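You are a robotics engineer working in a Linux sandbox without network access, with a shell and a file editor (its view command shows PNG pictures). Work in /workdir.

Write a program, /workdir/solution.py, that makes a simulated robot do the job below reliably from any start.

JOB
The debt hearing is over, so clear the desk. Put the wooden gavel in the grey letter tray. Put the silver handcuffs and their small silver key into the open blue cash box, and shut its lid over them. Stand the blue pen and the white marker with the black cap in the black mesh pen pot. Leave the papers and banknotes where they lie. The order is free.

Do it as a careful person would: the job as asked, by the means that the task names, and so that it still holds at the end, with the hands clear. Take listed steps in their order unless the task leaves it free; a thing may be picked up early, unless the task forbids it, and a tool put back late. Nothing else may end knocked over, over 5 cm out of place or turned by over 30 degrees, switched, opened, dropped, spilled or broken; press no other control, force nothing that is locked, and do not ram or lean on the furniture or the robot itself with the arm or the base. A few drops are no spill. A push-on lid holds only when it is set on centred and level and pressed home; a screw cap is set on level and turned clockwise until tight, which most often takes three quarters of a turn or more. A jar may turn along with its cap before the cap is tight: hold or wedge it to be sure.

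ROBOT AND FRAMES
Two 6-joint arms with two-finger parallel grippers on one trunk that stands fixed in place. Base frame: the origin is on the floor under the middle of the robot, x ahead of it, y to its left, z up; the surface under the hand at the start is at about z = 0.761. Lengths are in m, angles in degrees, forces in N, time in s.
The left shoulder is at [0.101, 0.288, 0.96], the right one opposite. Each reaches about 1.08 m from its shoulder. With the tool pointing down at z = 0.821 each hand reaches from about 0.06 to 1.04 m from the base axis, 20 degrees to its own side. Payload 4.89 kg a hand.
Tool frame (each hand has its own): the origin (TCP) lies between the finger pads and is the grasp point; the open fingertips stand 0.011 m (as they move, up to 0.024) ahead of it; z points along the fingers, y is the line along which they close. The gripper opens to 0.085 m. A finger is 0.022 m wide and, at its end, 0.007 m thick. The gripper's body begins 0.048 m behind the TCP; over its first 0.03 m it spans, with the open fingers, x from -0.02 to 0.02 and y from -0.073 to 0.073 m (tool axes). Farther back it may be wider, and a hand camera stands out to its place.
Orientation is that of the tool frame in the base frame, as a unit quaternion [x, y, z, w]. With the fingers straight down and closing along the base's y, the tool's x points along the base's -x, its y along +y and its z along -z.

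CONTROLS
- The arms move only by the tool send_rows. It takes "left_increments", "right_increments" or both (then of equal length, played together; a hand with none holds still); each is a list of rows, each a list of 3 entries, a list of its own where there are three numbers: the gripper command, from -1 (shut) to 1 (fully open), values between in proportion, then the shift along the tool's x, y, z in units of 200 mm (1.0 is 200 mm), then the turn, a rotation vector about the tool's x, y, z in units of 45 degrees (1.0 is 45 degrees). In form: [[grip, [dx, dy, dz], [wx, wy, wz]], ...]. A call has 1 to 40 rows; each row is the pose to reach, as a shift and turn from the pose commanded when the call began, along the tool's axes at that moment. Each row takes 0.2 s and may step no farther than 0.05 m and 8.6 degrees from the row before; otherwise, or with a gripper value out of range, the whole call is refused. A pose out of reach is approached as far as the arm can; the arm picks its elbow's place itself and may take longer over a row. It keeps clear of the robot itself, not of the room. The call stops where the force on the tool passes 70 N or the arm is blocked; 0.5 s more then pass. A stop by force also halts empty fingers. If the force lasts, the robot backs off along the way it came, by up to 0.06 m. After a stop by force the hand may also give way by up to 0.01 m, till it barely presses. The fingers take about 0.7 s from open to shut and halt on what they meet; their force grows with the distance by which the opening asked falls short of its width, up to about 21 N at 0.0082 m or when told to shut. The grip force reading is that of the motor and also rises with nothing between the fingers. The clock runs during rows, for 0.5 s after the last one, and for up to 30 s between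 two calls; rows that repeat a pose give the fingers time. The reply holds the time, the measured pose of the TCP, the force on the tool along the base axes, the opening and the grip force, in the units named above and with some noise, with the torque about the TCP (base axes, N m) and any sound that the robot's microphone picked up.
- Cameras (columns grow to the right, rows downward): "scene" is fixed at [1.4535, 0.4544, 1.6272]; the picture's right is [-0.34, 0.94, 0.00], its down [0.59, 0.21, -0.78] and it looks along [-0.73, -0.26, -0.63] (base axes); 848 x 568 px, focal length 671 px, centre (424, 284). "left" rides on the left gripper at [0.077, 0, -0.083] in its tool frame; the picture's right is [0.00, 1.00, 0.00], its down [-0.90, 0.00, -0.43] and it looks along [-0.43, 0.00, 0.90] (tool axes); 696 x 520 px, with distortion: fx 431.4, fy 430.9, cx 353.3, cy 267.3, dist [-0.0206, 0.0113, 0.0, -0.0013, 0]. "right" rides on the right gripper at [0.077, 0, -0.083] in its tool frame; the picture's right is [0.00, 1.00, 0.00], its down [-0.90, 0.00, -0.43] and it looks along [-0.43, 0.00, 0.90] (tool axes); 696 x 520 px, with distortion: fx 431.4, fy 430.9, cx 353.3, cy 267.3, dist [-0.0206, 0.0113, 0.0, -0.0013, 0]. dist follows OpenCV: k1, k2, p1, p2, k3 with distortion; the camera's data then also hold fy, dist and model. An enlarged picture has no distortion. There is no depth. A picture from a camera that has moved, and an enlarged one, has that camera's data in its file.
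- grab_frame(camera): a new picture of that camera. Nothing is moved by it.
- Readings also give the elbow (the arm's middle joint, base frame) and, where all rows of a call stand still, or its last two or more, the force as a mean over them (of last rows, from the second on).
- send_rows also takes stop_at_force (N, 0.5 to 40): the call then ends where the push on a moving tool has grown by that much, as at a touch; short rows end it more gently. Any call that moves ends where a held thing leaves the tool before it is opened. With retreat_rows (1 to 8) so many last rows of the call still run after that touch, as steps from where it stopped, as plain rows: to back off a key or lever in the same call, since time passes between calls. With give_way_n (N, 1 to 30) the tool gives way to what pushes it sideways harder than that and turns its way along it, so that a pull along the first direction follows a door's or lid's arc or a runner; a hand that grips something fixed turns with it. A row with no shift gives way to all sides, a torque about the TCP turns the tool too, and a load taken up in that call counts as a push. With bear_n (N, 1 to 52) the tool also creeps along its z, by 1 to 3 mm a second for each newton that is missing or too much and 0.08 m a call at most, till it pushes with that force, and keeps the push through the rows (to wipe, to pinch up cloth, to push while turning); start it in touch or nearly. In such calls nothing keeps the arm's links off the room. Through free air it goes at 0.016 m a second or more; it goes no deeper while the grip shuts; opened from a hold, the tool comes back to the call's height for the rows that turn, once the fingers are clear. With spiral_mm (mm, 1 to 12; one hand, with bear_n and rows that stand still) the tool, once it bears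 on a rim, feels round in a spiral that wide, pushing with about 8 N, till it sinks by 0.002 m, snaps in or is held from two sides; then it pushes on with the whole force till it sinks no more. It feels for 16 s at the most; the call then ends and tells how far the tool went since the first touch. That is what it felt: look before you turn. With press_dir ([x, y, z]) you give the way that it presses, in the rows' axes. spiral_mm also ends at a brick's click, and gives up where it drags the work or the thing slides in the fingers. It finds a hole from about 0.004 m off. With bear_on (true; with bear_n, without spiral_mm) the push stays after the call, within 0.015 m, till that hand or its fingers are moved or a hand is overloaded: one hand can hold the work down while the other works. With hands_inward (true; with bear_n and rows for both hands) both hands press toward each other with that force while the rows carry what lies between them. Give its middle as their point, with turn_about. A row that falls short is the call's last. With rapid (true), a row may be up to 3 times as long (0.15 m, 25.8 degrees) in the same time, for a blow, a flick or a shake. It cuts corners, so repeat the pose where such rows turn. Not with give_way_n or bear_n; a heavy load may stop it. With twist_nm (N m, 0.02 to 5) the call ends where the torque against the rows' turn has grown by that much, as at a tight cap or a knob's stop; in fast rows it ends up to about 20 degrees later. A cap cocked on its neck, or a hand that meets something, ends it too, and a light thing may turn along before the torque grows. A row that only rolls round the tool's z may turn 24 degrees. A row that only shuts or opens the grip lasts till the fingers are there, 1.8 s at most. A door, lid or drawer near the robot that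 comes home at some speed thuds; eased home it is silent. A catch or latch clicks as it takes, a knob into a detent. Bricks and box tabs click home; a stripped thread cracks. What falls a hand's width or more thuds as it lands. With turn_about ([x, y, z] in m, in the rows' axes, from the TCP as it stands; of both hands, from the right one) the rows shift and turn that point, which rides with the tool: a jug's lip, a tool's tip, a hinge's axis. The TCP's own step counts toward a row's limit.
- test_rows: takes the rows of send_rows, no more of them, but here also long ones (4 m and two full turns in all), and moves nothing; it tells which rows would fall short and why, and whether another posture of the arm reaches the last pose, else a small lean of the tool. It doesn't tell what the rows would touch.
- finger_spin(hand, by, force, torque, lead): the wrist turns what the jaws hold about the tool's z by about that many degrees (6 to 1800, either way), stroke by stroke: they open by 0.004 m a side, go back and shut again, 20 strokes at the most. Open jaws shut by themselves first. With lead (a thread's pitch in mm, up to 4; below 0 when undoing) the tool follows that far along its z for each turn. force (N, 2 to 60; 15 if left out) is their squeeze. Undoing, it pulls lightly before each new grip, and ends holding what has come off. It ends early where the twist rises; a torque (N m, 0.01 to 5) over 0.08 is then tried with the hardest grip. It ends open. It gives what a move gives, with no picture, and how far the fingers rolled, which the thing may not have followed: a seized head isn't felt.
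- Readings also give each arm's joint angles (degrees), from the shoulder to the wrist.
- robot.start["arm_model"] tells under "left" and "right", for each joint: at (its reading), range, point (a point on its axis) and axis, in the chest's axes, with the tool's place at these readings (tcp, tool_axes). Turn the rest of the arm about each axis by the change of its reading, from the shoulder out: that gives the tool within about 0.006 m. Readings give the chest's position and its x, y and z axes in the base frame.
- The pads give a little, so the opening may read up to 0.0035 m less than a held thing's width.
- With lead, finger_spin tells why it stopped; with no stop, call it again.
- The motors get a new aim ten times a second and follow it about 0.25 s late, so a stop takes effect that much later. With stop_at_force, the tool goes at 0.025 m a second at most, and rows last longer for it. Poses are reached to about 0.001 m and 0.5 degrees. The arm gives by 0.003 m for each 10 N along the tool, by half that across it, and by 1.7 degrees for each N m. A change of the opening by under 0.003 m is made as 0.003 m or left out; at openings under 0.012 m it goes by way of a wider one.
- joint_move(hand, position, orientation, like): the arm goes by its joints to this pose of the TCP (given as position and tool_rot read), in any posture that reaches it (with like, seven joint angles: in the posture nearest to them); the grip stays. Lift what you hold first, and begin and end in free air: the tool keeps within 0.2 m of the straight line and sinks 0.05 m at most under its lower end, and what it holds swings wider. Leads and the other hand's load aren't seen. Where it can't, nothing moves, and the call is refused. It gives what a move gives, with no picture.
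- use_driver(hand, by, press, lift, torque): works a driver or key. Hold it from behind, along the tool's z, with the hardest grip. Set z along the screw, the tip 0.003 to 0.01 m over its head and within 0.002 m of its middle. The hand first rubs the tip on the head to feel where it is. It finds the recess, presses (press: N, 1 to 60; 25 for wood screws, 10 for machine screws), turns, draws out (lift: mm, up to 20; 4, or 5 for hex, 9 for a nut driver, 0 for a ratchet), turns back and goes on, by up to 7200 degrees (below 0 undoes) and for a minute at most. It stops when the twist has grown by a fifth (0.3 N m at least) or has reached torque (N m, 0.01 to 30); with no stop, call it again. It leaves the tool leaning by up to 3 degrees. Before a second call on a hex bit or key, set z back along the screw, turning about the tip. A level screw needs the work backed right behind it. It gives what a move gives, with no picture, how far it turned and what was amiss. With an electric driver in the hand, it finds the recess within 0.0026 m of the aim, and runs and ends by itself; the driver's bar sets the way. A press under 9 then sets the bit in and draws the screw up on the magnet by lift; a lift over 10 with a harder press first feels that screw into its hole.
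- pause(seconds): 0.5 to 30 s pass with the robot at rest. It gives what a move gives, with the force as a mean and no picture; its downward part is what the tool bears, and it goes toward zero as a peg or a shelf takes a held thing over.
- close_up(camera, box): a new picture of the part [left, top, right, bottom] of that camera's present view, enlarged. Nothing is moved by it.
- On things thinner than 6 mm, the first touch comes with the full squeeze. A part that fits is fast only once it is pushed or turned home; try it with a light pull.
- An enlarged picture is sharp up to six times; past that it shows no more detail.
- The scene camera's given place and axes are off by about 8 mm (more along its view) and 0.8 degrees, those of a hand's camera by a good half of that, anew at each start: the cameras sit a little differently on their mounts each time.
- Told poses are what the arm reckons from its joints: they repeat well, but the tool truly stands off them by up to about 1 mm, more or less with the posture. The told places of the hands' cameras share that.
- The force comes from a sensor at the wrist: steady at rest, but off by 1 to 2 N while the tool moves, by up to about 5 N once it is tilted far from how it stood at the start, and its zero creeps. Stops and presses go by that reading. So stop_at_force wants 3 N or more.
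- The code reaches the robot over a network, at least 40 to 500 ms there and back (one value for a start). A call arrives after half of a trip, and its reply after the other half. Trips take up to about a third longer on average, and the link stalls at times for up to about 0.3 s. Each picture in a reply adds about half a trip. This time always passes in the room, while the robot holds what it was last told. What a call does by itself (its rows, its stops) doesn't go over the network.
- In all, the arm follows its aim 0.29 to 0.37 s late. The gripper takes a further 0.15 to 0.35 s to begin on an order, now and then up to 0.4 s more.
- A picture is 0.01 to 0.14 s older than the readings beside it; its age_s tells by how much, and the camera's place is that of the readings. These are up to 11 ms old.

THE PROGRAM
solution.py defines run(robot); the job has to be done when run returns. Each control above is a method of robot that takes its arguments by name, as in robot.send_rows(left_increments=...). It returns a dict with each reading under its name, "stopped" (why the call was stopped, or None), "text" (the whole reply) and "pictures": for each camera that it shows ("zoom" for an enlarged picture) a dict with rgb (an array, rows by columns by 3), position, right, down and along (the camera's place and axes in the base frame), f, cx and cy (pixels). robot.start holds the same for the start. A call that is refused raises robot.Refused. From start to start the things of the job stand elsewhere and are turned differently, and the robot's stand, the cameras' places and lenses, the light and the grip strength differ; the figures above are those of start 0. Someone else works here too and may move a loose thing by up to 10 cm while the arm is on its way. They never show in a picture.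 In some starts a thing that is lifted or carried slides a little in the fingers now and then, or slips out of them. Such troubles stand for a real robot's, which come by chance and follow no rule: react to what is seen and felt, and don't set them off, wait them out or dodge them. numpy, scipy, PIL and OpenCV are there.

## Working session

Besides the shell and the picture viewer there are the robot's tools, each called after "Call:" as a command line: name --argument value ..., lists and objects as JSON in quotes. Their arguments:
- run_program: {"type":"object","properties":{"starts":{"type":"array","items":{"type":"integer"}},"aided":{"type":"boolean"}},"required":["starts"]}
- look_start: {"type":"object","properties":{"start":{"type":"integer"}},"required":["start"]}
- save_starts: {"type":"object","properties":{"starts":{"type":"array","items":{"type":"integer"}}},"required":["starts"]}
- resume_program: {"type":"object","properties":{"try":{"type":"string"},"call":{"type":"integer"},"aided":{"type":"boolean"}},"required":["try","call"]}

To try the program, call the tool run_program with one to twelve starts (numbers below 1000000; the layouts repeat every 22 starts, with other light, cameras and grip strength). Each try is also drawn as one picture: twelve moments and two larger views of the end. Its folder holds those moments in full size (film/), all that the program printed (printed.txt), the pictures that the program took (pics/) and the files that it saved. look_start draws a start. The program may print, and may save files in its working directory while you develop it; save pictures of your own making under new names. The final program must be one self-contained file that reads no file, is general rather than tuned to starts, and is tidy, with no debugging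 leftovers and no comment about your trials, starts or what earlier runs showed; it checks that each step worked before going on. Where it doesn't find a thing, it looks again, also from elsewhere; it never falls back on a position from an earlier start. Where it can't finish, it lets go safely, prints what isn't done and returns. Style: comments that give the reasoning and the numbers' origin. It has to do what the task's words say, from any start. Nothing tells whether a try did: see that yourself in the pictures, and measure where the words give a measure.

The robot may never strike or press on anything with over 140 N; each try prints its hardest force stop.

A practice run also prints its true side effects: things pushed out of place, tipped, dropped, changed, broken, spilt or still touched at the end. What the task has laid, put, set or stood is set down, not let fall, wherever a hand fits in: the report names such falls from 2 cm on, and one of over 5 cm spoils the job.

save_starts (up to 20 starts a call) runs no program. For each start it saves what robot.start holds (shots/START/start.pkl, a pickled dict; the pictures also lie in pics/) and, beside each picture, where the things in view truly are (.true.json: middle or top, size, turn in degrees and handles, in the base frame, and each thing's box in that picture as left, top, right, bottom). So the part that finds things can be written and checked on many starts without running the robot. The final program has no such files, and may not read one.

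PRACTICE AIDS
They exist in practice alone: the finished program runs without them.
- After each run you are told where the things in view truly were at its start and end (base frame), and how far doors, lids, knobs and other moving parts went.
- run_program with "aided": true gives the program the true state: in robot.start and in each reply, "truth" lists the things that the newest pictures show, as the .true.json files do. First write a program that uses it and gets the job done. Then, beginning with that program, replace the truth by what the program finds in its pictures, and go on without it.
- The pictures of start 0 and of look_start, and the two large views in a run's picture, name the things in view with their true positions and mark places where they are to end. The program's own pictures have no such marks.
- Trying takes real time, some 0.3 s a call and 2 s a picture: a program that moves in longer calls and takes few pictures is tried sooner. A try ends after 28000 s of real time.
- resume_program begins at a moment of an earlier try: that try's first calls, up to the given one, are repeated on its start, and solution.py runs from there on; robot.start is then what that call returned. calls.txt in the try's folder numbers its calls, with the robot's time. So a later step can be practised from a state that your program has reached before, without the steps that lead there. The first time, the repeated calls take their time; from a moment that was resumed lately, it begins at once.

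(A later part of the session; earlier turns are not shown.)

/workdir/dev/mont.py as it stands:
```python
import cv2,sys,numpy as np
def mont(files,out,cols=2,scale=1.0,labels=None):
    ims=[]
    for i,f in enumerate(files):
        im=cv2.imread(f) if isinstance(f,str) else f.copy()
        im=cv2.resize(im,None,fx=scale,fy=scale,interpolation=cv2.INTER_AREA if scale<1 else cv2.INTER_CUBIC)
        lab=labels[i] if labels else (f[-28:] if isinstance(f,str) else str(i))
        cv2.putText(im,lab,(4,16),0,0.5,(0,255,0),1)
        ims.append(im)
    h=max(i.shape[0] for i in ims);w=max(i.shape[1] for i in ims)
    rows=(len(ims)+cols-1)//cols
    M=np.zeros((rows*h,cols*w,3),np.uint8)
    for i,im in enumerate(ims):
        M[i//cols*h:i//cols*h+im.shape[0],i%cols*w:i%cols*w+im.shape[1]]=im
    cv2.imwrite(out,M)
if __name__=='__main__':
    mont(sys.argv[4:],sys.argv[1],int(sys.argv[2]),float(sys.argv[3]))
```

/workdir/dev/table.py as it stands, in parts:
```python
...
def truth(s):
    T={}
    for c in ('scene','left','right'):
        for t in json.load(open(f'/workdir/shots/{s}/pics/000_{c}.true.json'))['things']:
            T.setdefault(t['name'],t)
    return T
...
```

View /workdir/dev/m3.png

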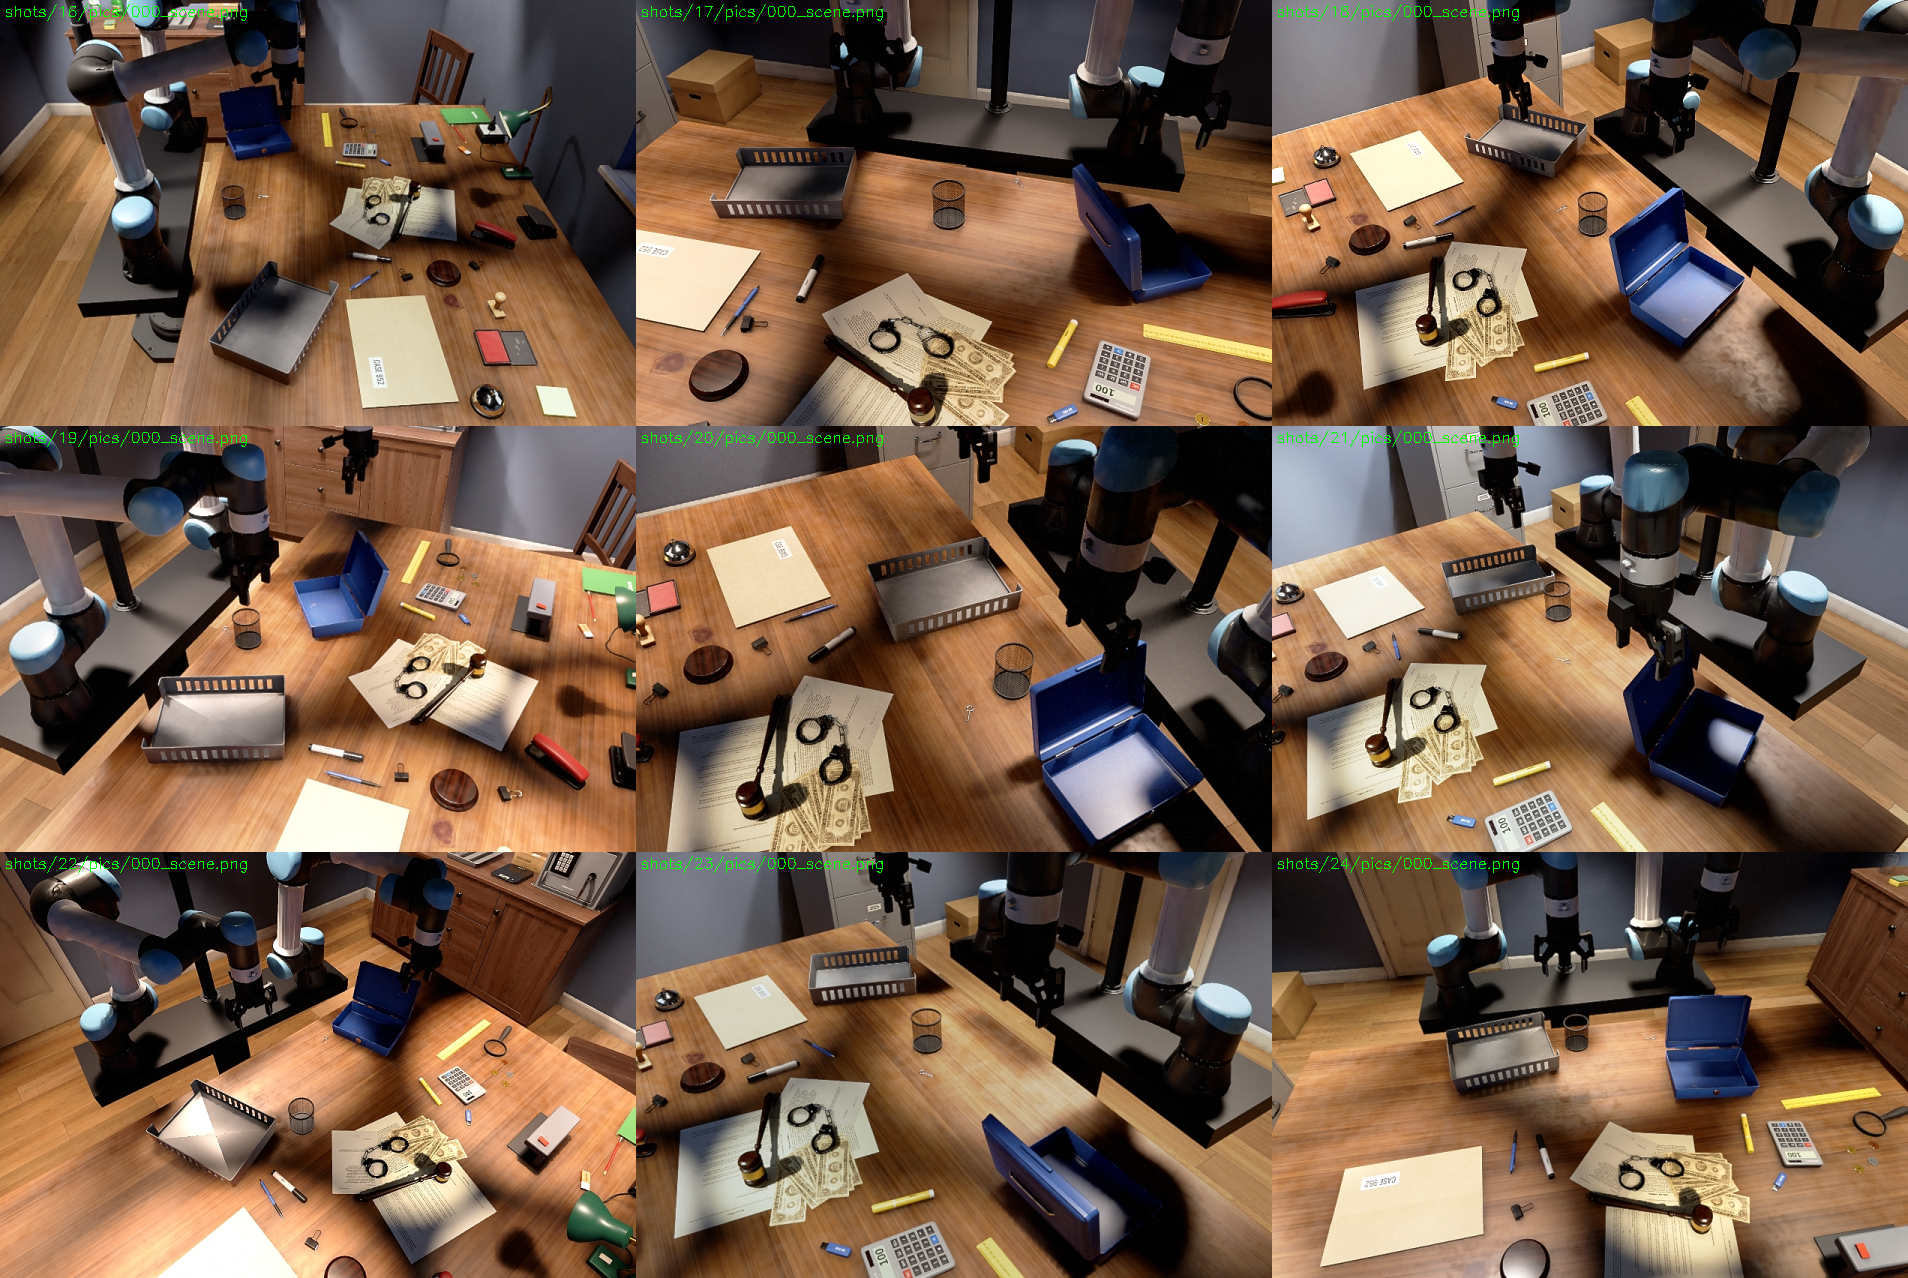

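```bash
cd /workdir; python3 - <<'E'
import pickle,numpy as np
for s in range(0,40,2):
    d=pickle.load(open(f'shots/{s}/start.pkl','rb'))
    p=d['pictures']
    print(s,d['left_position'],d['left_tool_rot'],d['right_position'],d['right_tool_rot'],d['chest position'],[ (p[c]['rgb'].shape[:2],p[c]['f']) for c in p], p['left']['dist'])
from scipy.spatial.transform import Rotation as R
for s in range(0,12):
    d=pickle.load(open(f'shots/{s}/start.pkl','rb'))
    for h in('left','right'):
        p=d['pictures'][h];M=R.from_quat(d[h+'_tool_rot']).as_matrix()
        print(s,h,(M.T@(p['position']-d[h+'_position'])).round(4),(M.T@p['along']).round(3),(M.T@p['right']).round(3),p['cx'],p['cy'],p.get('model'))
E
python3 dev/mont.py dev/m1.png 4 0.7 shots/{3,9,10,14,19,21}/pics/000_{right,left}.png
```

```text
0 [0.4702, 0.4062, 1.1426] [0.001, 1.0, 0.0, 0.0] [0.4716, -0.0484, 1.1494] [0.0, 1.0, 0.0, 0.0] [-0.0002, -0.0002, 0.96] [((568, 848), 670.6), ((520, 696), 431.4), ((520, 696), 431.4)] [-0.0206  0.0113  0.     -0.0013  0.    ]
2 [0.595, 0.4668, 1.1263] [0.0, 1.0, 0.0, 0.0] [0.4681, -0.0774, 1.1937] [0.0, 1.0, 0.0, 0.0] [0.0, -0.0001, 0.96] [((568, 848), 533.3), ((520, 696), 431.4), ((520, 696), 431.4)] [-0.0206  0.0113  0.     -0.0013  0.    ]
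4 [0.5657, 0.4287, 1.1866] [0.0, 1.0, 0.0, 0.0] [0.4698, -0.0609, 1.1186] [0.0, 1.0, -0.001, -0.001] [0.0001, -0.0002, 0.9599] [((568, 848), 697.2), ((520, 696), 431.4), ((520, 696), 431.4)] [-0.0206  0.0113  0.     -0.0013  0.    ]
6 [0.472, 0.4711, 1.1512] [0.0, 1.0, 0.0, 0.0] [0.4231, -0.517, 1.1453] [0.0, 1.0, 0.0, 0.0] [0.0, 0.0002, 0.9599] [((568, 848), 509.9), ((520, 696), 431.4), ((520, 696), 431.4)] [-0.0206  0.0113  0.     -0.0013  0.    ]
8 [0.5465, 0.1234, 1.1477] [0.001, 1.0, 0.0, 0.001] [0.5029, -0.2481, 1.1252] [0.0, 1.0, 0.0, 0.0] [0.0, -0.0003, 0.9599] [((568, 848), 493.4), ((520, 696), 431.4), ((520, 696), 431.4)] [-0.0206  0.0113  0.     -0.0013  0.    ]
10 [0.5054, 0.2425, 1.2008] [0.001, 1.0, 0.0, -0.001] [0.5138, -0.2239, 1.193] [0.0, 1.0, 0.0, 0.0] [0.0002, -0.0001, 0.9601] [((568, 848), 569.1), ((520, 696), 431.4), ((520, 696), 431.4)] [-0.0206  0.0113  0.     -0.0013  0.    ]
12 [0.4988, 0.2555, 1.1963] [0.0, 1.0, 0.0, 0.0] [0.5155, -0.2186, 1.188] [0.0, 1.0, 0.0, 0.0] [-0.0001, 0.0001, 0.9601] [((568, 848), 732.0), ((520, 696), 431.4), ((520, 696), 431.4)] [-0.0206  0.0113  0.     -0.0013  0.    ]
14 [0.5828, 0.3182, 1.1532] [0.0, 1.0, 0.0, 0.0] [0.5402, -0.1492, 1.1692] [0.0, 1.0, 0.0, 0.0] [-0.0001, -0.0001, 0.9599] [((568, 848), 512.7), ((520, 696), 431.4), ((520, 696), 431.4)] [-0.0206  0.0113  0.     -0.0013  0.    ]
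16 [0.5401, 0.1497, 1.1711] [0.0, 1.0, 0.0, -0.001] [0.5087, -0.2344, 1.2261] [0.0, 1.0, 0.0, 0.001] [0.0001, -0.0, 0.96] [((568, 848), 651.8), ((520, 696), 431.4), ((520, 696), 431.4)] [-0.0206  0.0113  0.     -0.0013  0.    ]
18 [0.4557, 0.131, 1.2144] [0.0, 1.0, 0.001, 0.0] [0.5865, -0.2766, 1.1254] [0.0, 1.0, 0.0, 0.001] [0.0001, -0.0001, 0.96] [((568, 848), 780.3), ((520, 696), 431.4), ((520, 696), 431.4)] [-0.0206  0.0113  0.     -0.0013  0.    ]
20 [0.4675, 0.3096, 1.1806] [0.0, 1.0, 0.0, 0.0] [0.4525, -0.1426, 1.2036] [0.0, 1.0, 0.0, 0.0] [-0.0, -0.0, 0.96] [((568, 848), 767.8), ((520, 696), 431.4), ((520, 696), 431.4)] [-0.0206  0.0113  0.     -0.0013  0.    ]
22 [0.6298, 0.4141, 1.1398] [0.0, 1.0, 0.0, 0.0] [0.4706, -0.0575, 1.131] [-0.002, 1.0, 0.0, 0.001] [-0.0, -0.0, 0.9601] [((568, 848), 508.4), ((520, 696), 431.4), ((520, 696), 431.4)] [-0.0206  0.0113  0.     -0.0013  0.    ]
24 [0.4766, 0.2945, 1.17] [0.001, 1.0, 0.001, 0.001] [0.4699, -0.0644, 1.1368] [0.0, 1.0, 0.0, 0.0] [-0.0001, -0.0001, 0.96] [((568, 848), 526.9), ((520, 696), 431.4), ((520, 696), 431.4)] [-0.0206  0.0113  0.     -0.0013  0.    ]
26 [0.5774, 0.3196, 1.1197] [-0.001, 1.0, 0.0, 0.001] [0.4667, -0.0858, 1.1968] [0.0, 1.0, 0.0, 0.0] [-0.0001, 0.0001, 0.9601] [((568, 848), 686.6), ((520, 696), 431.4), ((520, 696), 431.4)] [-0.0206  0.0113  0.     -0.0013  0.    ]
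28 [0.5651, 0.5405, 1.1589] [0.0, 1.0, 0.0, 0.0] [0.4719, -0.0422, 1.1271] [0.0, 1.0, -0.001, 0.0] [0.0001, -0.0, 0.9602] [((568, 848), 543.4), ((520, 696), 431.4), ((520, 696), 431.4)] [-0.0206  0.0113  0.     -0.0013  0.    ]
30 [0.4633, 0.1009, 1.1618] [0.0, 1.0, 0.0, 0.0] [0.4757, -0.2962, 1.2299] [0.0, 1.0, 0.0, 0.0] [0.0001, -0.0, 0.9599] [((568, 848), 660.1), ((520, 696), 431.4), ((520, 696), 431.4)] [-0.0206  0.0113  0.     -0.0013  0.    ]
32 [0.5973, 0.3474, 1.1538] [0.0, 1.0, 0.0, 0.0] [0.459, -0.1192, 1.2053] [0.0, 1.0, 0.0, 0.0] [-0.0, 0.0001, 0.9602] [((568, 848), 583.7), ((520, 696), 431.4), ((520, 696), 431.4)] [-0.0206  0.0113  0.     -0.0013  0.    ]
34 [0.4533, 0.14, 1.1985] [0.0, 1.0, 0.0, 0.0] [0.5645, -0.2924, 1.1272] [0.001, 1.0, 0.0, 0.0] [0.0001, -0.0, 0.9601] [((568, 848), 577.8), ((520, 696), 431.4), ((520, 696), 431.4)] [-0.0206  0.0113  0.     -0.0013  0.    ]
36 [0.4866, 0.2772, 1.2221] [0.001, 1.0, 0.0, 0.0] [0.6067, -0.2496, 1.1349] [0.0, 1.0, 0.0, 0.0] [0.0001, -0.0002, 0.96] [((568, 848), 780.3), ((520, 696), 431.4), ((520, 696), 431.4)] [-0.0206  0.0113  0.     -0.0013  0.    ]
38 [0.526, 0.195, 1.1517] [-0.001, 1.0, 0.001, 0.0] [0.5357, -0.3777, 1.2245] [0.0, 1.0, 0.0, 0.0] [0.0001, -0.0, 0.96] [((568, 848), 641.4), ((520, 696), 431.4), ((520, 696), 431.4)] [-0.0206  0.0113  0.     -0.0013  0.    ]
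0 left [ 0.0764  0.0009 -0.0826] [-0.429 -0.001  0.903] [0.    1.    0.001] 353.3 267.3 radial
0 right [ 0.0777 -0.0002 -0.0832] [-0.43  -0.001  0.903] [-0.001  1.     0.001] 353.3 267.3 radial
1 left [ 0.0763  0.0008 -0.083 ] [-0.43   0.002  0.903] [-0.001  1.    -0.003] 353.3 267.3 radial
1 right [ 0.0774 -0.0003 -0.083 ] [-0.43   0.002  0.903] [ 0.     1.    -0.002] 353.3 267.3 radial
2 left [ 0.0761  0.0008 -0.083 ] [-0.431 -0.     0.902] [0. 1. 0.] 353.3 267.3 radial
2 right [ 0.0782 -0.0003 -0.0831] [-0.431 -0.001  0.902] [0.001 1.    0.001] 353.3 267.3 radial
3 left [ 0.0761  0.001  -0.0829] [-0.43  -0.     0.903] [-0.001  1.    -0.   ] 353.3 267.3 radial
3 right [ 0.0777 -0.0001 -0.0831] [-0.432 -0.     0.902] [-0.  1.  0.] 353.3 267.3 radial
4 left [ 0.0762  0.0009 -0.0824] [-0.43   0.     0.903] [-0.001  1.    -0.   ] 353.3 267.3 radial
4 right [ 0.0775 -0.0002 -0.0828] [-0.429  0.001  0.903] [-0.     1.    -0.001] 353.3 267.3 radial
5 left [ 0.0765  0.0007 -0.0827] [-0.43   0.002  0.903] [ 0.     1.    -0.002] 353.3 267.3 radial
5 right [ 0.0778 -0.0001 -0.0831] [-0.431  0.001  0.903] [-0.001  1.    -0.002] 353.3 267.3 radial
6 left [ 0.0763  0.0007 -0.0832] [-0.431 -0.001  0.902] [0.    1.    0.001] 353.3 267.3 radial
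6 right [ 0.0775 -0.0002 -0.083 ] [-0.43  -0.001  0.903] [0.    1.    0.002] 353.3 267.3 radial
7 left [ 0.0764  0.0008 -0.0829] [-0.432 -0.001  0.902] [-0.001  1.     0.001] 353.3 267.3 radial
7 right [ 0.0776 -0.0003 -0.083 ] [-0.432 -0.002  0.902] [-0.001  1.     0.001] 353.3 267.3 radial
8 left [ 0.0762  0.0005 -0.0829] [-0.43  -0.001  0.903] [0.    1.    0.001] 353.3 267.3 radial
8 right [ 0.078  -0.0002 -0.0833] [-0.431 -0.001  0.902] [0.    1.    0.001] 353.3 267.3 radial
9 left [ 0.0762  0.0007 -0.0831] [-0.43  -0.001  0.903] [0.002 1.    0.001] 353.3 267.3 radial
9 right [ 0.0776  0.     -0.0832] [-0.43  -0.001  0.903] [0.001 1.    0.002] 353.3 267.3 radial
10 left [ 0.0766  0.0008 -0.0827] [-0.432  0.     0.902] [0.001 1.    0.   ] 353.3 267.3 radial
10 right [ 0.0777  0.0001 -0.083 ] [-0.43  -0.     0.903] [-0.  1.  0.] 353.3 267.3 radial
11 left [ 0.0764  0.0009 -0.083 ] [-0.431  0.001  0.902] [-0.     1.    -0.002] 353.3 267.3 radial
11 right [ 0.078  -0.0005 -0.0831] [-0.431  0.001  0.902] [ 0.002  1.    -0.001] 353.3 267.3 radial
```

View /workdir/dev/m1.png

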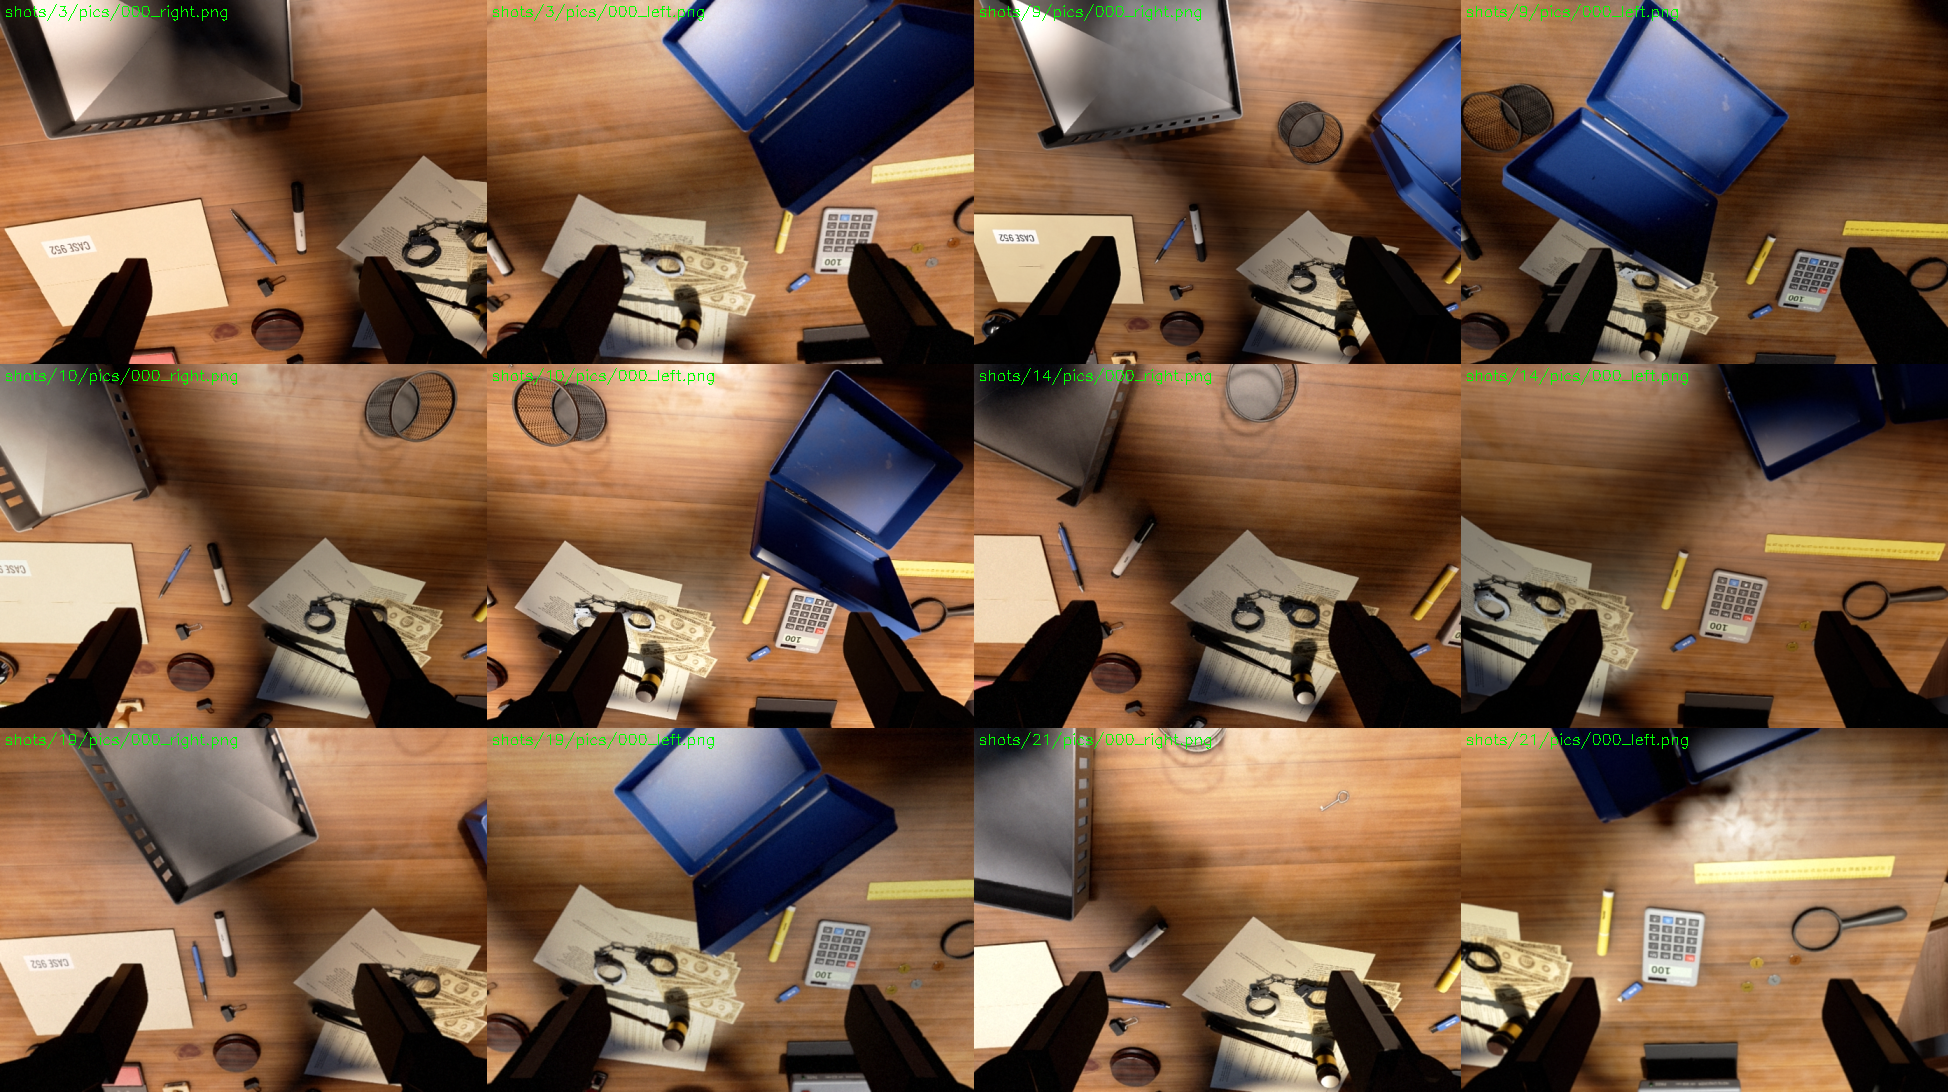

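```bash
cd /workdir; cat > dev/explore1.py <<'E'
import pickle, time
import numpy as np
from scipy.spatial.transform import Rotation
UP=np.array([0,0,1.]); SIDE={'left':1,'right':-1}
def unit(v): return np.asarray(v,float)/np.linalg.norm(v)
def rot(axis,deg): return Rotation.from_rotvec(unit(axis)*np.radians(deg)).as_matrix()
def ik(hand,p,R):
    s=SIDE[hand]; B=np.array([.06,.42*s,.96]); z=R[:,2]
    W=p-.242*z-B; d=np.hypot(*W[:2])
    if d<.16: return None
    th=np.arctan2(W[1],W[0])+s*np.arcsin(.134/d)
    e=np.array([np.cos(th),np.sin(th),0]); n=np.cross(UP,e)
    u=unit(np.cross(z,n)); a=np.arcsin(z@n); phi=np.arctan2(u@e,u[2])
    if phi<-np.pi/2: phi+=2*np.pi
    V=W-.1*u; r,h=V@e,V[2]; c=(r*r+h*h-.425**2-.392**2)/(2*.425*.392)
    if abs(c)>1: return None
    el=np.arccos(c); sh=np.arctan2(r,h)-np.arctan2(.392*np.sin(el),.425+.392*np.cos(el))
    roll=np.arctan2(np.cross(-u,R[:,0])@z,-u@R[:,0])
    return np.degrees([th,sh,el,phi,a,roll])
def ori(q):
    th,_,_,phi,a,roll=q
    return rot(UP,th)@rot([0,1,0],phi-90)@rot([1,0,0],a)@np.diag([-1.,1,-1])@rot(UP,roll)
class Bot:
    def __init__(s,robot): s.r=robot; s.last=robot.start; s.grip={'left':1,'right':1}; s.log=[]; s.truth={}; s.note(robot.start)
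    def note(s,rep):
        s.last=rep if 'left_position' in rep else s.last
        for t in rep.get('truth',[]) or []: s.truth[t['name']]=t
        return rep
    def pose(s,h): return np.array(s.last[h+'_position']),Rotation.from_quat(s.last[h+'_tool_rot']).as_matrix()
    def move(s,h,p,R):
        p0,R0=s.pose(h); q0,q1=ik(h,p0,R0),ik(h,p,R)
        if q1 is None: print('unreachable',h,p); return False
        n=int(max(np.linalg.norm(p-p0)/.045,np.abs(q1-q0)[[0,3,4,5]].sum()/8))+1
        path=[(p0+(p-p0)*t,ori(q0+(q1-q0)*t)) for t in np.arange(1,n+1)/n]+[(p,R)]*2
        while path:
            p0,R0=s.pose(h)
            rows=[[s.grip[h],(R0.T@(a-p0)/.2).tolist(),(Rotation.from_matrix(R0.T@b).as_rotvec(degrees=True)/45).tolist()] for a,b in path[:40]]
            path=path[40:]
            t=time.time(); rep=s.note(s.r.send_rows(**{h+'_increments':rows}))
            print(h,len(rows),'err',(s.pose(h)[0]-p).round(4),rep['stopped'],list(rep['pictures']),round(time.time()-t,1),rep[h+'_joint angles'],q1.round(1))
        return True
    def snap(s,h,tag):
        t=time.time(); rep=s.note(s.r.grab_frame(camera=h)); 
        if not s.log: print(rep['text'],list(rep))
        print('snap',tag,round(time.time()-t,1))
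        s.log.append(dict(tag=tag,hand=h,pic=rep['pictures'][h],pose=s.pose(h) if h!='scene' else None,time=s.last['time_s']))
    def zoom(s,h,box,tag):
        rep=s.note(s.r.close_up(camera=h,box=box)); print(rep['text'],{k:(v if k!='rgb' else v.shape) for k,v in rep['pictures']['zoom'].items()})
        s.log.append(dict(tag=tag,hand=h,pic=rep['pictures']['zoom'],pose=s.pose(h) if h!='scene' else None))
def campose(at,dist,az,lean,spin=0):
    R=rot(UP,az)@rot([0,1,0],-lean)@rot(UP,spin)@rot([0,1,0],25.5)@np.diag([-1.,1,-1])
    c=np.array(at)-dist*R@np.array([-.43,0,.903])
    return c-R@np.array([.077,0,-.083]),R
def run(robot):
    b=Bot(robot); z=.76
    for h,s in SIDE.items():
        for i,(at,d,az,lean,spin) in enumerate([((.45,.05*s,z),.55,-30*s,0,0),((.85,0.05*s,z),.55,-20*s,20,0),((.8,.45*s,z),.55,0,15,60*s),((.45,.5*s,z),.55,0,0,40*s)]):
            if h=='left' and i==0: b.move('right',np.array([.35,-.5,1.2]),np.diag([-1.,1,-1]))
            if b.move(h,*campose(at,d,az,lean,spin)): b.snap(h,f'survey{i}')
    print(b.last['text'])
    T=dict(b.truth)
    for h,names in (('left',['handcuffs','gavel','handcuff key','cash box']),('right',['pen','marker pen','pen pot','letter tray'])):
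        for nme in names:
            c=np.array(T[nme]['centre']); 
            if nme=='handcuffs': c+=[0,-.05,0]
            d={'cash box':.45,'letter tray':.45,'gavel':.32,'pen pot':.3}.get(nme,.25)
            if b.move(h,*campose(c+[.03,0,0],d,0,35 if nme=='gavel' else 25)):
                b.snap(h,nme)
                if nme in('handcuffs','handcuff key'): b.zoom(h,[200,100,500,325],nme+'zoom')
        b.move(h,np.array([.35,.5*SIDE[h],1.2]),np.diag([-1.,1,-1]))
    rep=robot.test_rows(left_increments=[[1,[-2,0,0],[0,0,0]],[1,[-4,0,0],[0,0,0]],[1,[0,-5,0],[0,0,0]]]); print(rep)
    rep=robot.test_rows(left_increments=[[1,[-1,0,0],[0,0,0]]]); print(rep)
    pickle.dump(dict(log=b.log,truth=b.truth),open('log.pkl','wb'))
    for t in b.truth.values(): print(t)
E
cp dev/explore1.py solution.py
```

```text
(no output)
```

Call:
run_program --starts '[1]' --aided true

```text
start 1: the program ran to its end; ended at 56 s after 30 calls; force stops 0; side effects: none; picture: runs/003_start1/film.png
truly, at the start (base frame, m): gavel middle [0.993, 0.017, 0.793], turned -111.0 degrees; tray top [0.523, -0.51, 0.773], turned -111.0 degrees; handcuffs middle [0.879, 0.094, 0.774], turned -88.0 degrees; cash box middle [0.508, 0.51, 0.796], turned -86.0 degrees; handcuff key middle [0.575, 0.015, 0.771], turned -61.0 degrees; cash box lid middle [0.637, 0.52, 0.903], turned to 105.0 degrees (shut 0.0, open 105.0); pen middle [0.776, -0.243, 0.774], turned -69.0 degrees; pen pot middle [0.512, -0.09, 0.818], turned 104.0 degrees; marker pen middle [0.909, -0.201, 0.778], turned 0.0 degrees
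truly, at the end (base frame, m): gavel middle [0.993, 0.017, 0.793], turned -111.0 degrees; tray top [0.523, -0.51, 0.773], turned -111.0 degrees; handcuffs middle [0.879, 0.094, 0.774], turned -88.0 degrees; cash box middle [0.508, 0.51, 0.796], turned -86.0 degrees; handcuff key middle [0.575, 0.015, 0.771], turned -61.0 degrees; cash box lid middle [0.637, 0.52, 0.903], turned to 105.0 degrees (shut 0.0, open 105.0); pen middle [0.776, -0.243, 0.774], turned -69.0 degrees; pen pot middle [0.512, -0.09, 0.818], turned 104.0 degrees; marker pen middle [0.909, -0.201, 0.778], turned 0.0 degrees
truly, parts that move: cash box lid turns from 0 (shut) to 105 (open) degrees: 105 at the start, 105 to 105 on the way, 105 at the end; chain link turns from 0 (shut) to 100 (open) degrees: -2 at the start, -2 to -2 on the way, -2 at the end; chain link turns from 0 (shut) to 100 (open) degrees: 1.8 at the start, 1.8 to 1.8 on the way, 1.8 at the end; chain link turns from 0 (shut) to 100 (open) degrees: 2.7 at the start, 2.7 to 2.7 on the way, 2.7 at the end; right cuff turns from 0 (shut) to 180 (open) degrees: -1 at the start, -1 to -1 on the way, -1 at the end; left cuff bow turns from 0 (shut) to 110 (open) degrees: 0 at the start, 0 to 0 on the way, 0 at the end; right cuff bow turns from 0 (shut) to 110 (open) degrees: 0 at the start, 0 to 0 on the way, 0 at the end; chain swivel turns from 0 (shut) to 180 (open) degrees: -5.5 at the start, -5.5 to -5.5 on the way, -5.5 at the end
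0.989]], 'moves': 'turns', 'axis': [-0.08, 1.0, 0.0], 'pivot': [0.593, 0.517, 0.824], 'now': 105.0, 'shut_open': [0.0, 105.0]}
{'name': 'pen', 'centre': [0.776, -0.243, 0.774], 'size': [0.142, 0.012, 0.01], 'yaw': -69.0, 'tilt': 0, 'foot_top_z': [0.769, 0.779]}
{'name': 'pen pot', 'centre': [0.512, -0.09, 0.818], 'size': [0.08, 0.08, 0.098], 'yaw': 104.0, 'tilt': 0, 'foot_top_z': [0.769, 0.867]}
{'name': 'marker pen', 'centre': [0.909, -0.201, 0.778], 'size': [0.135, 0.02, 0.018], 'yaw': 0.0, 'tilt': 0, 'foot_top_z': [0.769, 0.787]}
{'name': 'calculator', 'centre': [0.852, 0.451, 0.779], 'size': [0.1, 0.145, 0.02], 'yaw': -96.0, 'tilt': 0, 'foot_top_z': [0.769, 0.789]}
{'name': 'highlighter', 'centre': [0.805, 0.339, 0.778], 'size': [0.122, 0.017, 0.017], 'yaw': -13.0, 'tilt': 0, 'foot_top_z': [0.769, 0.786]}
{'name': 'letter tray', 'centre': [0.523, -0.51, 0.802], 'size': [0.235, 0.33, 0.065], 'yaw': -111.0, 'tilt': 0, 'foot_top_z': [0.769, 0.834]}
{'name': 'chain link', 'centre': [0.847, 0.042, 0.773], 'moves': 'turns', 'axis': [-0.58, 0.03, 0.82], 'pivot': [0.85, 0.055, 0.773], 'now': 2.7, 'shut_open': [0.0, 100.0]}
{'name': 'signed letter', 'centre': [0.842, -0.036, 0.77], 'corners': [[0.97, -0.043, 0.77], [0.805, 0.087, 0.77], [0.713, -0.03, 0.77], [0.879, -0.159, 0.77]], 'top_z': 0.771, 'own_corners': [[0.805, 0.087, 0.77], [0.713, -0.03, 0.77], [0.879, -0.159, 0.77], [0.97, -0.043, 0.77]], 'lies_open': 1.0}
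{'name': 'right cuff', 'centre': [0.891, 0.002, 0.774], 'moves': 'turns', 'axis': [-1.0, -0.09, 0.0], 'pivot': [0.861, -0.014, 0.774], 'now': -1.0, 'shut_open': [0.0, 180.0]}
{'name': 'left cuff bow', 'centre': [0.896, 0.095, 0.775], 'handles': [[0.903, 0.089, 0.775]], 'moves': 'turns', 'axis': [-0.02, -0.01, 1.0], 'pivot': [0.905, 0.126, 0.775], 'now': 0.0, 'shut_open': [0.0, 110.0]}
{'name': 'right cuff bow', 'centre': [0.91, -0.022, 0.774], 'handles': [[0.911, -0.032, 0.774]], 'moves': 'turns', 'axis': [0.0, 0.0, 1.0], 'pivot': [0.931, -0.002, 0.774], 'now': 0.0, 'shut_open': [0.0, 110.0]}
{'name': 'chain swivel', 'centre': [0.857, -0.014, 0.774], 'moves': 'turns', 'axis': [0.09, -0.82, 0.57], 'pivot': [0.853, -0.015, 0.774], 'now': 2.2, 'shut_open': [0.0, 100.0]}
{'name': 'binder clip', 'centre': [0.948, -0.277, 0.778], 'size': [0.032, 0.053, 0.017], 'yaw': 22.0, 'tilt': 0, 'foot_top_z': [0.769, 0.786]}
{'name': 'sound block', 'centre': [1.072, -0.273, 0.78], 'size': [0.11, 0.11, 0.022], 'yaw': -88.0, 'tilt': 0, 'foot_top_z': [0.769, 0.791]}
```

```bash
cd /workdir; ls runs/003_start1 runs/003_start1/pics | head -30; grep -v "^{'name" runs/003_start1/printed.txt | cut -c1-900; head -5 runs/003_start1/calls.txt
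python3 - <<'E'
import pickle,sys
sys.path.insert(0,'dev')
from mont import *
d=pickle.load(open('runs/003_start1/log.pkl','rb'))
L=d['log']
f=lambda l:l['pic']['rgb'][...,::-1].copy()
mont([f(l) for l in L[:8]],'dev/m1.png',4,.7,[l['hand']+l['tag'] for l in L[:8]])
mont([f(l) for l in L[8:]],'dev/m2.png',3,.9,[l['hand']+l['tag'] for l in L[8:]])
E
```

```text
runs/003_start1:
calls.txt
film
film.png
log.pkl
pics
printed.txt
solution.py

runs/003_start1/pics:
000_left.json
000_left.png
000_right.json
000_right.png
000_scene.json
000_scene.png
004_left.json
004_left.png
006_left.json
006_left.png
009_left.json
009_left.png
011_right.json
011_right.png
014_right.json
014_right.png
017_right.json
017_right.png
019_left.json
019_left.png
right 19 err [0.0003 0.0004 0.    ] None [] 4.1 [-41.8, -29.0, 0.0, 102.6, 73.6, 90.0, -41.7] [-41.9 -29.1 102.7  90.    0.  -41.9]
left 12 err [-0.0006  0.0005 -0.    ] None [] 3.0 [29.4, 27.6, 0.0, 43.5, 45.8, 90.6, -0.5] [-29.3  27.8  43.1 115.5   0.3   0.7]
taken ['stopped', 'text', 'taken', 'truth', 'pictures']
snap survey0 1.1
unreachable left [0.73806466 0.09074113 1.18703303]
left 18 err [-0.0005  0.0007 -0.0022] None [] 3.7 [-25.2, 21.5, 0.0, 57.8, 70.7, 69.6, 30.6] [ 25.1  21.5  57.5  98.3 -20.4 -30.5]
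snap survey2 0.8
left 11 err [ 0.0001  0.0001 -0.0001] None [] 2.4 [-33.7, 4.4, 0.0, 73.9, 52.9, 87.2, 5.6] [ 33.6   4.4  73.9 115.4  -2.7  -5.8]
snap survey3 1.0
right 20 err [-0.0014  0.0003 -0.0002] None [] 3.9 [29.4, 27.5, 0.0, 43.6, 45.9, 90.4, -0.8] [ 29.3  27.8  43.1 115.5  -0.3  -0.7]
snap survey0 0.8
unreachable right [ 0.73806466 -0.09074113  1.18703303]
right 18 err [ 0.0002 -0.0006  0.0003] None [] 4.2 [-25.0, 21.7, 0.0, 57.1, 70.5, 70.0, 30.9] [-25.1  21.5  57.5  98.3  20.4  30.5]
snap survey2 0.8
right 11 err [-0.      0.0001 -0.0011] None [] 2.7 [-33.7, 4.3, 0.0, 74.2, 53.2, 87.2, 5.5] [-33.6   4.4  73.9 115.4   2.7   5.8]
snap survey3 1.0
time_s: 28.5
left_position: [0.4765, 0.5217, 1.2019]
left_tool_rot: [-0.333, 0.917, -0.076, -0.208]
left_ft_force: [-0.4, -0.7, -1.2]
left_mean force: [-0.37, -0.56, -1.16]
left_wrist_torque: [0.04, 0.04, -0.01]
left_gripper_width: 0.0852
left_grasp_force: 0.1
left_joint angles: [-33.6, 4.4, 0.0, 73.9, 52.9, 87.1, 5.7]
left_elbow: [0.0911, 0.432, 1.384]
right_position: [0.4761, -0.5218, 1.2009]
right_tool_rot: [0.332, 0.917, 0.076, -0.206]
right_ft_force: [0.8, 0.5, 0.1]
right_mean force: [0.14, 0.3, 0.01]
right_wrist_torque: [-0.04, 0.15, 0.04]
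right_gripper_width: 0.0852
right_grasp_force: 0.0
right_joint angles: [-33.7, 4.3, 0.0, 74.2, 53.2, 87.2, 5.5]
right_elbow: [0.0899, -0.432, 1.3839]
right joints allow a turn about the tool's z of: [170.0, -180.0]
chest position: [-0.0, -0.0001, 0.9599]
chest axes: [[1.0, 0.0, 0.0], [0.0, 1.0, 0.0], [0.0, 0.0, 1.0]]
unreachable left [0.87974687 0.044      0.91701072]
unreachable left [0.92923789 0.017      0.9861335 ]
left 16 err [ 0.0005 -0.0002  0.0012] None [] 3.6 [26.2, 27.4, 0.0, 89.9, 116.9, 89.7, 26.3] [-26.3  27.4  90.   90.4  -0.2 -26.3]
snap handcuff key 1.0
2.28 times; it has an f, cx and cy of its own {'position': array([0.5003, 0.0156, 0.9988]), 'right': array([-3.e-04,  1.e+00,  0.e+00]), 'down': array([9.062e-01, 3.000e-04, 4.229e-01]), 'along': array([ 4.229e-01,  1.000e-04, -9.062e-01]), 'f': 985.5, 'cx': 354.8, 'cy': 384.7, 'age_s': 0.045, 'rgb': (517, 696, 3)}
left 18 err [-0.0007 -0.001  -0.0005] None [] 3.8 [-34.6, -19.4, 0.0, 109.1, 89.5, 90.1, -34.6] [ 34.6 -19.1 108.9  90.4   0.3  34.6]
snap cash box 1.0
left 5 err [0.0003 0.0002 0.0005] None [] 1.6 [-41.8, -29.0, 0.0, 102.6, 73.5, 90.1, -41.8] [ 41.9 -29.1 102.7  90.    0.   41.9]
right 14 err [-0.0006  0.0005  0.0007] None [] 3.2 [3.4, 37.7, 0.0, 72.6, 109.7, 89.9, 3.3] [ 3.4 37.8 72.5 90.5  0.   3.4]
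snap pen 1.1
right 6 err [-0.0001 -0.0003  0.0002] None [] 1.9 [5.6, 62.6, 0.0, 26.1, 88.1, 89.9, 5.5] [ 5.7 62.6 26.2 90.5  0.   5.7]
snap marker pen 0.8
right 12 err [ 0.0011  0.0022 -0.0009] None [] 2.8 [23.2, 8.3, 0.0, 101.4, 109.2, 89.8, 23.6] [ 23.    8.  101.6  90.5   0.2  23. ]
snap pen pot 0.9
right 17 err [ 0.0012 -0.0011  0.0006] None [] 3.7 [-33.3, -16.8, 0.0, 106.4, 89.3, 90.3, -33.4] [-33.3 -16.9 106.6  90.4  -0.3 -33.3]
snap letter tray 0.7
right 5 err [-0.0001  0.0004 -0.0004] None [] 1.6 [-41.7, -29.1, 0.0, 102.8, 73.7, 90.1, -41.8] [-41.9 -29.1 102.7  90.    0.  -41.9]
{'stopped': None, 'text': 'left hand would fall short: row 2, 3 (row 2: joint 3 at its end (1 is at the shoulder); short by 0.321 m and 0.0 degrees; no clear posture reaches the last pose from here)', 'left hand would fall short': 'row 2, 3 (row 2: joint 3 at its end (1 is at the shoulder); short by 0.321 m and 0.0 degrees; no clear posture reaches the last pose from here)', 'truth': [{'name': 'gavel', 'centre': [0.993, 0.017, 0.793], 'size': [0.285, 0.046, 0.069], 'yaw': -111.0, 'tilt': 6, 'foot_top_z': [0.744, 0.843]}, {'name': 'tray', 'top': [0.523, -0.51, 0.773], 'size': [0.22, 0.315], 'yaw': -111.0}, {'name': 'handcuffs', 'centre': [0.879, 0.094, 0.774], 'size': [0.084, 0.06, 0.008], 'yaw': -88.0, 'tilt': 1, 'foot_top_z': [0.769, 0.779]}, {'name': 'cash box', 'centre': [0.508, 0.51, 0.796], 'size': [0.25, 0.168, 0.053], 'yaw': -86.0, 'tilt': 0, 'foot_top_z': [0.769, 0.822]}, {'name'
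{'stopped': None, 'text': 'every row is in reach', 'every row is in reach': '', 'truth': [{'name': 'gavel', 'centre': [0.993, 0.017, 0.793], 'size': [0.285, 0.046, 0.069], 'yaw': -111.0, 'tilt': 6, 'foot_top_z': [0.744, 0.843]}, {'name': 'tray', 'top': [0.523, -0.51, 0.773], 'size': [0.22, 0.315], 'yaw': -111.0}, {'name': 'handcuffs', 'centre': [0.879, 0.094, 0.774], 'size': [0.084, 0.06, 0.008], 'yaw': -88.0, 'tilt': 1, 'foot_top_z': [0.769, 0.779]}, {'name': 'cash box', 'centre': [0.508, 0.51, 0.796], 'size': [0.25, 0.168, 0.053], 'yaw': -86.0, 'tilt': 0, 'foot_top_z': [0.769, 0.822]}, {'name': 'handcuff key', 'centre': [0.575, 0.015, 0.771], 'size': [0.042, 0.018, 0.005], 'yaw': -61.0, 'tilt': 2, 'foot_top_z': [0.769, 0.774]}, {'name': 'cash box lid', 'centre': [0.637, 0.52, 0.903], 'handles': [[0.644, 0.52, 0.989]], 'moves': 'turns', 'axis': [-0.08, 1.0, 0.0], 'pivot': [0.593, 0.517,
1 4.6 s send_rows
2 7.8 s send_rows
3 8.0 s grab_frame
4 12.4 s send_rows
5 12.6 s grab_frame
```

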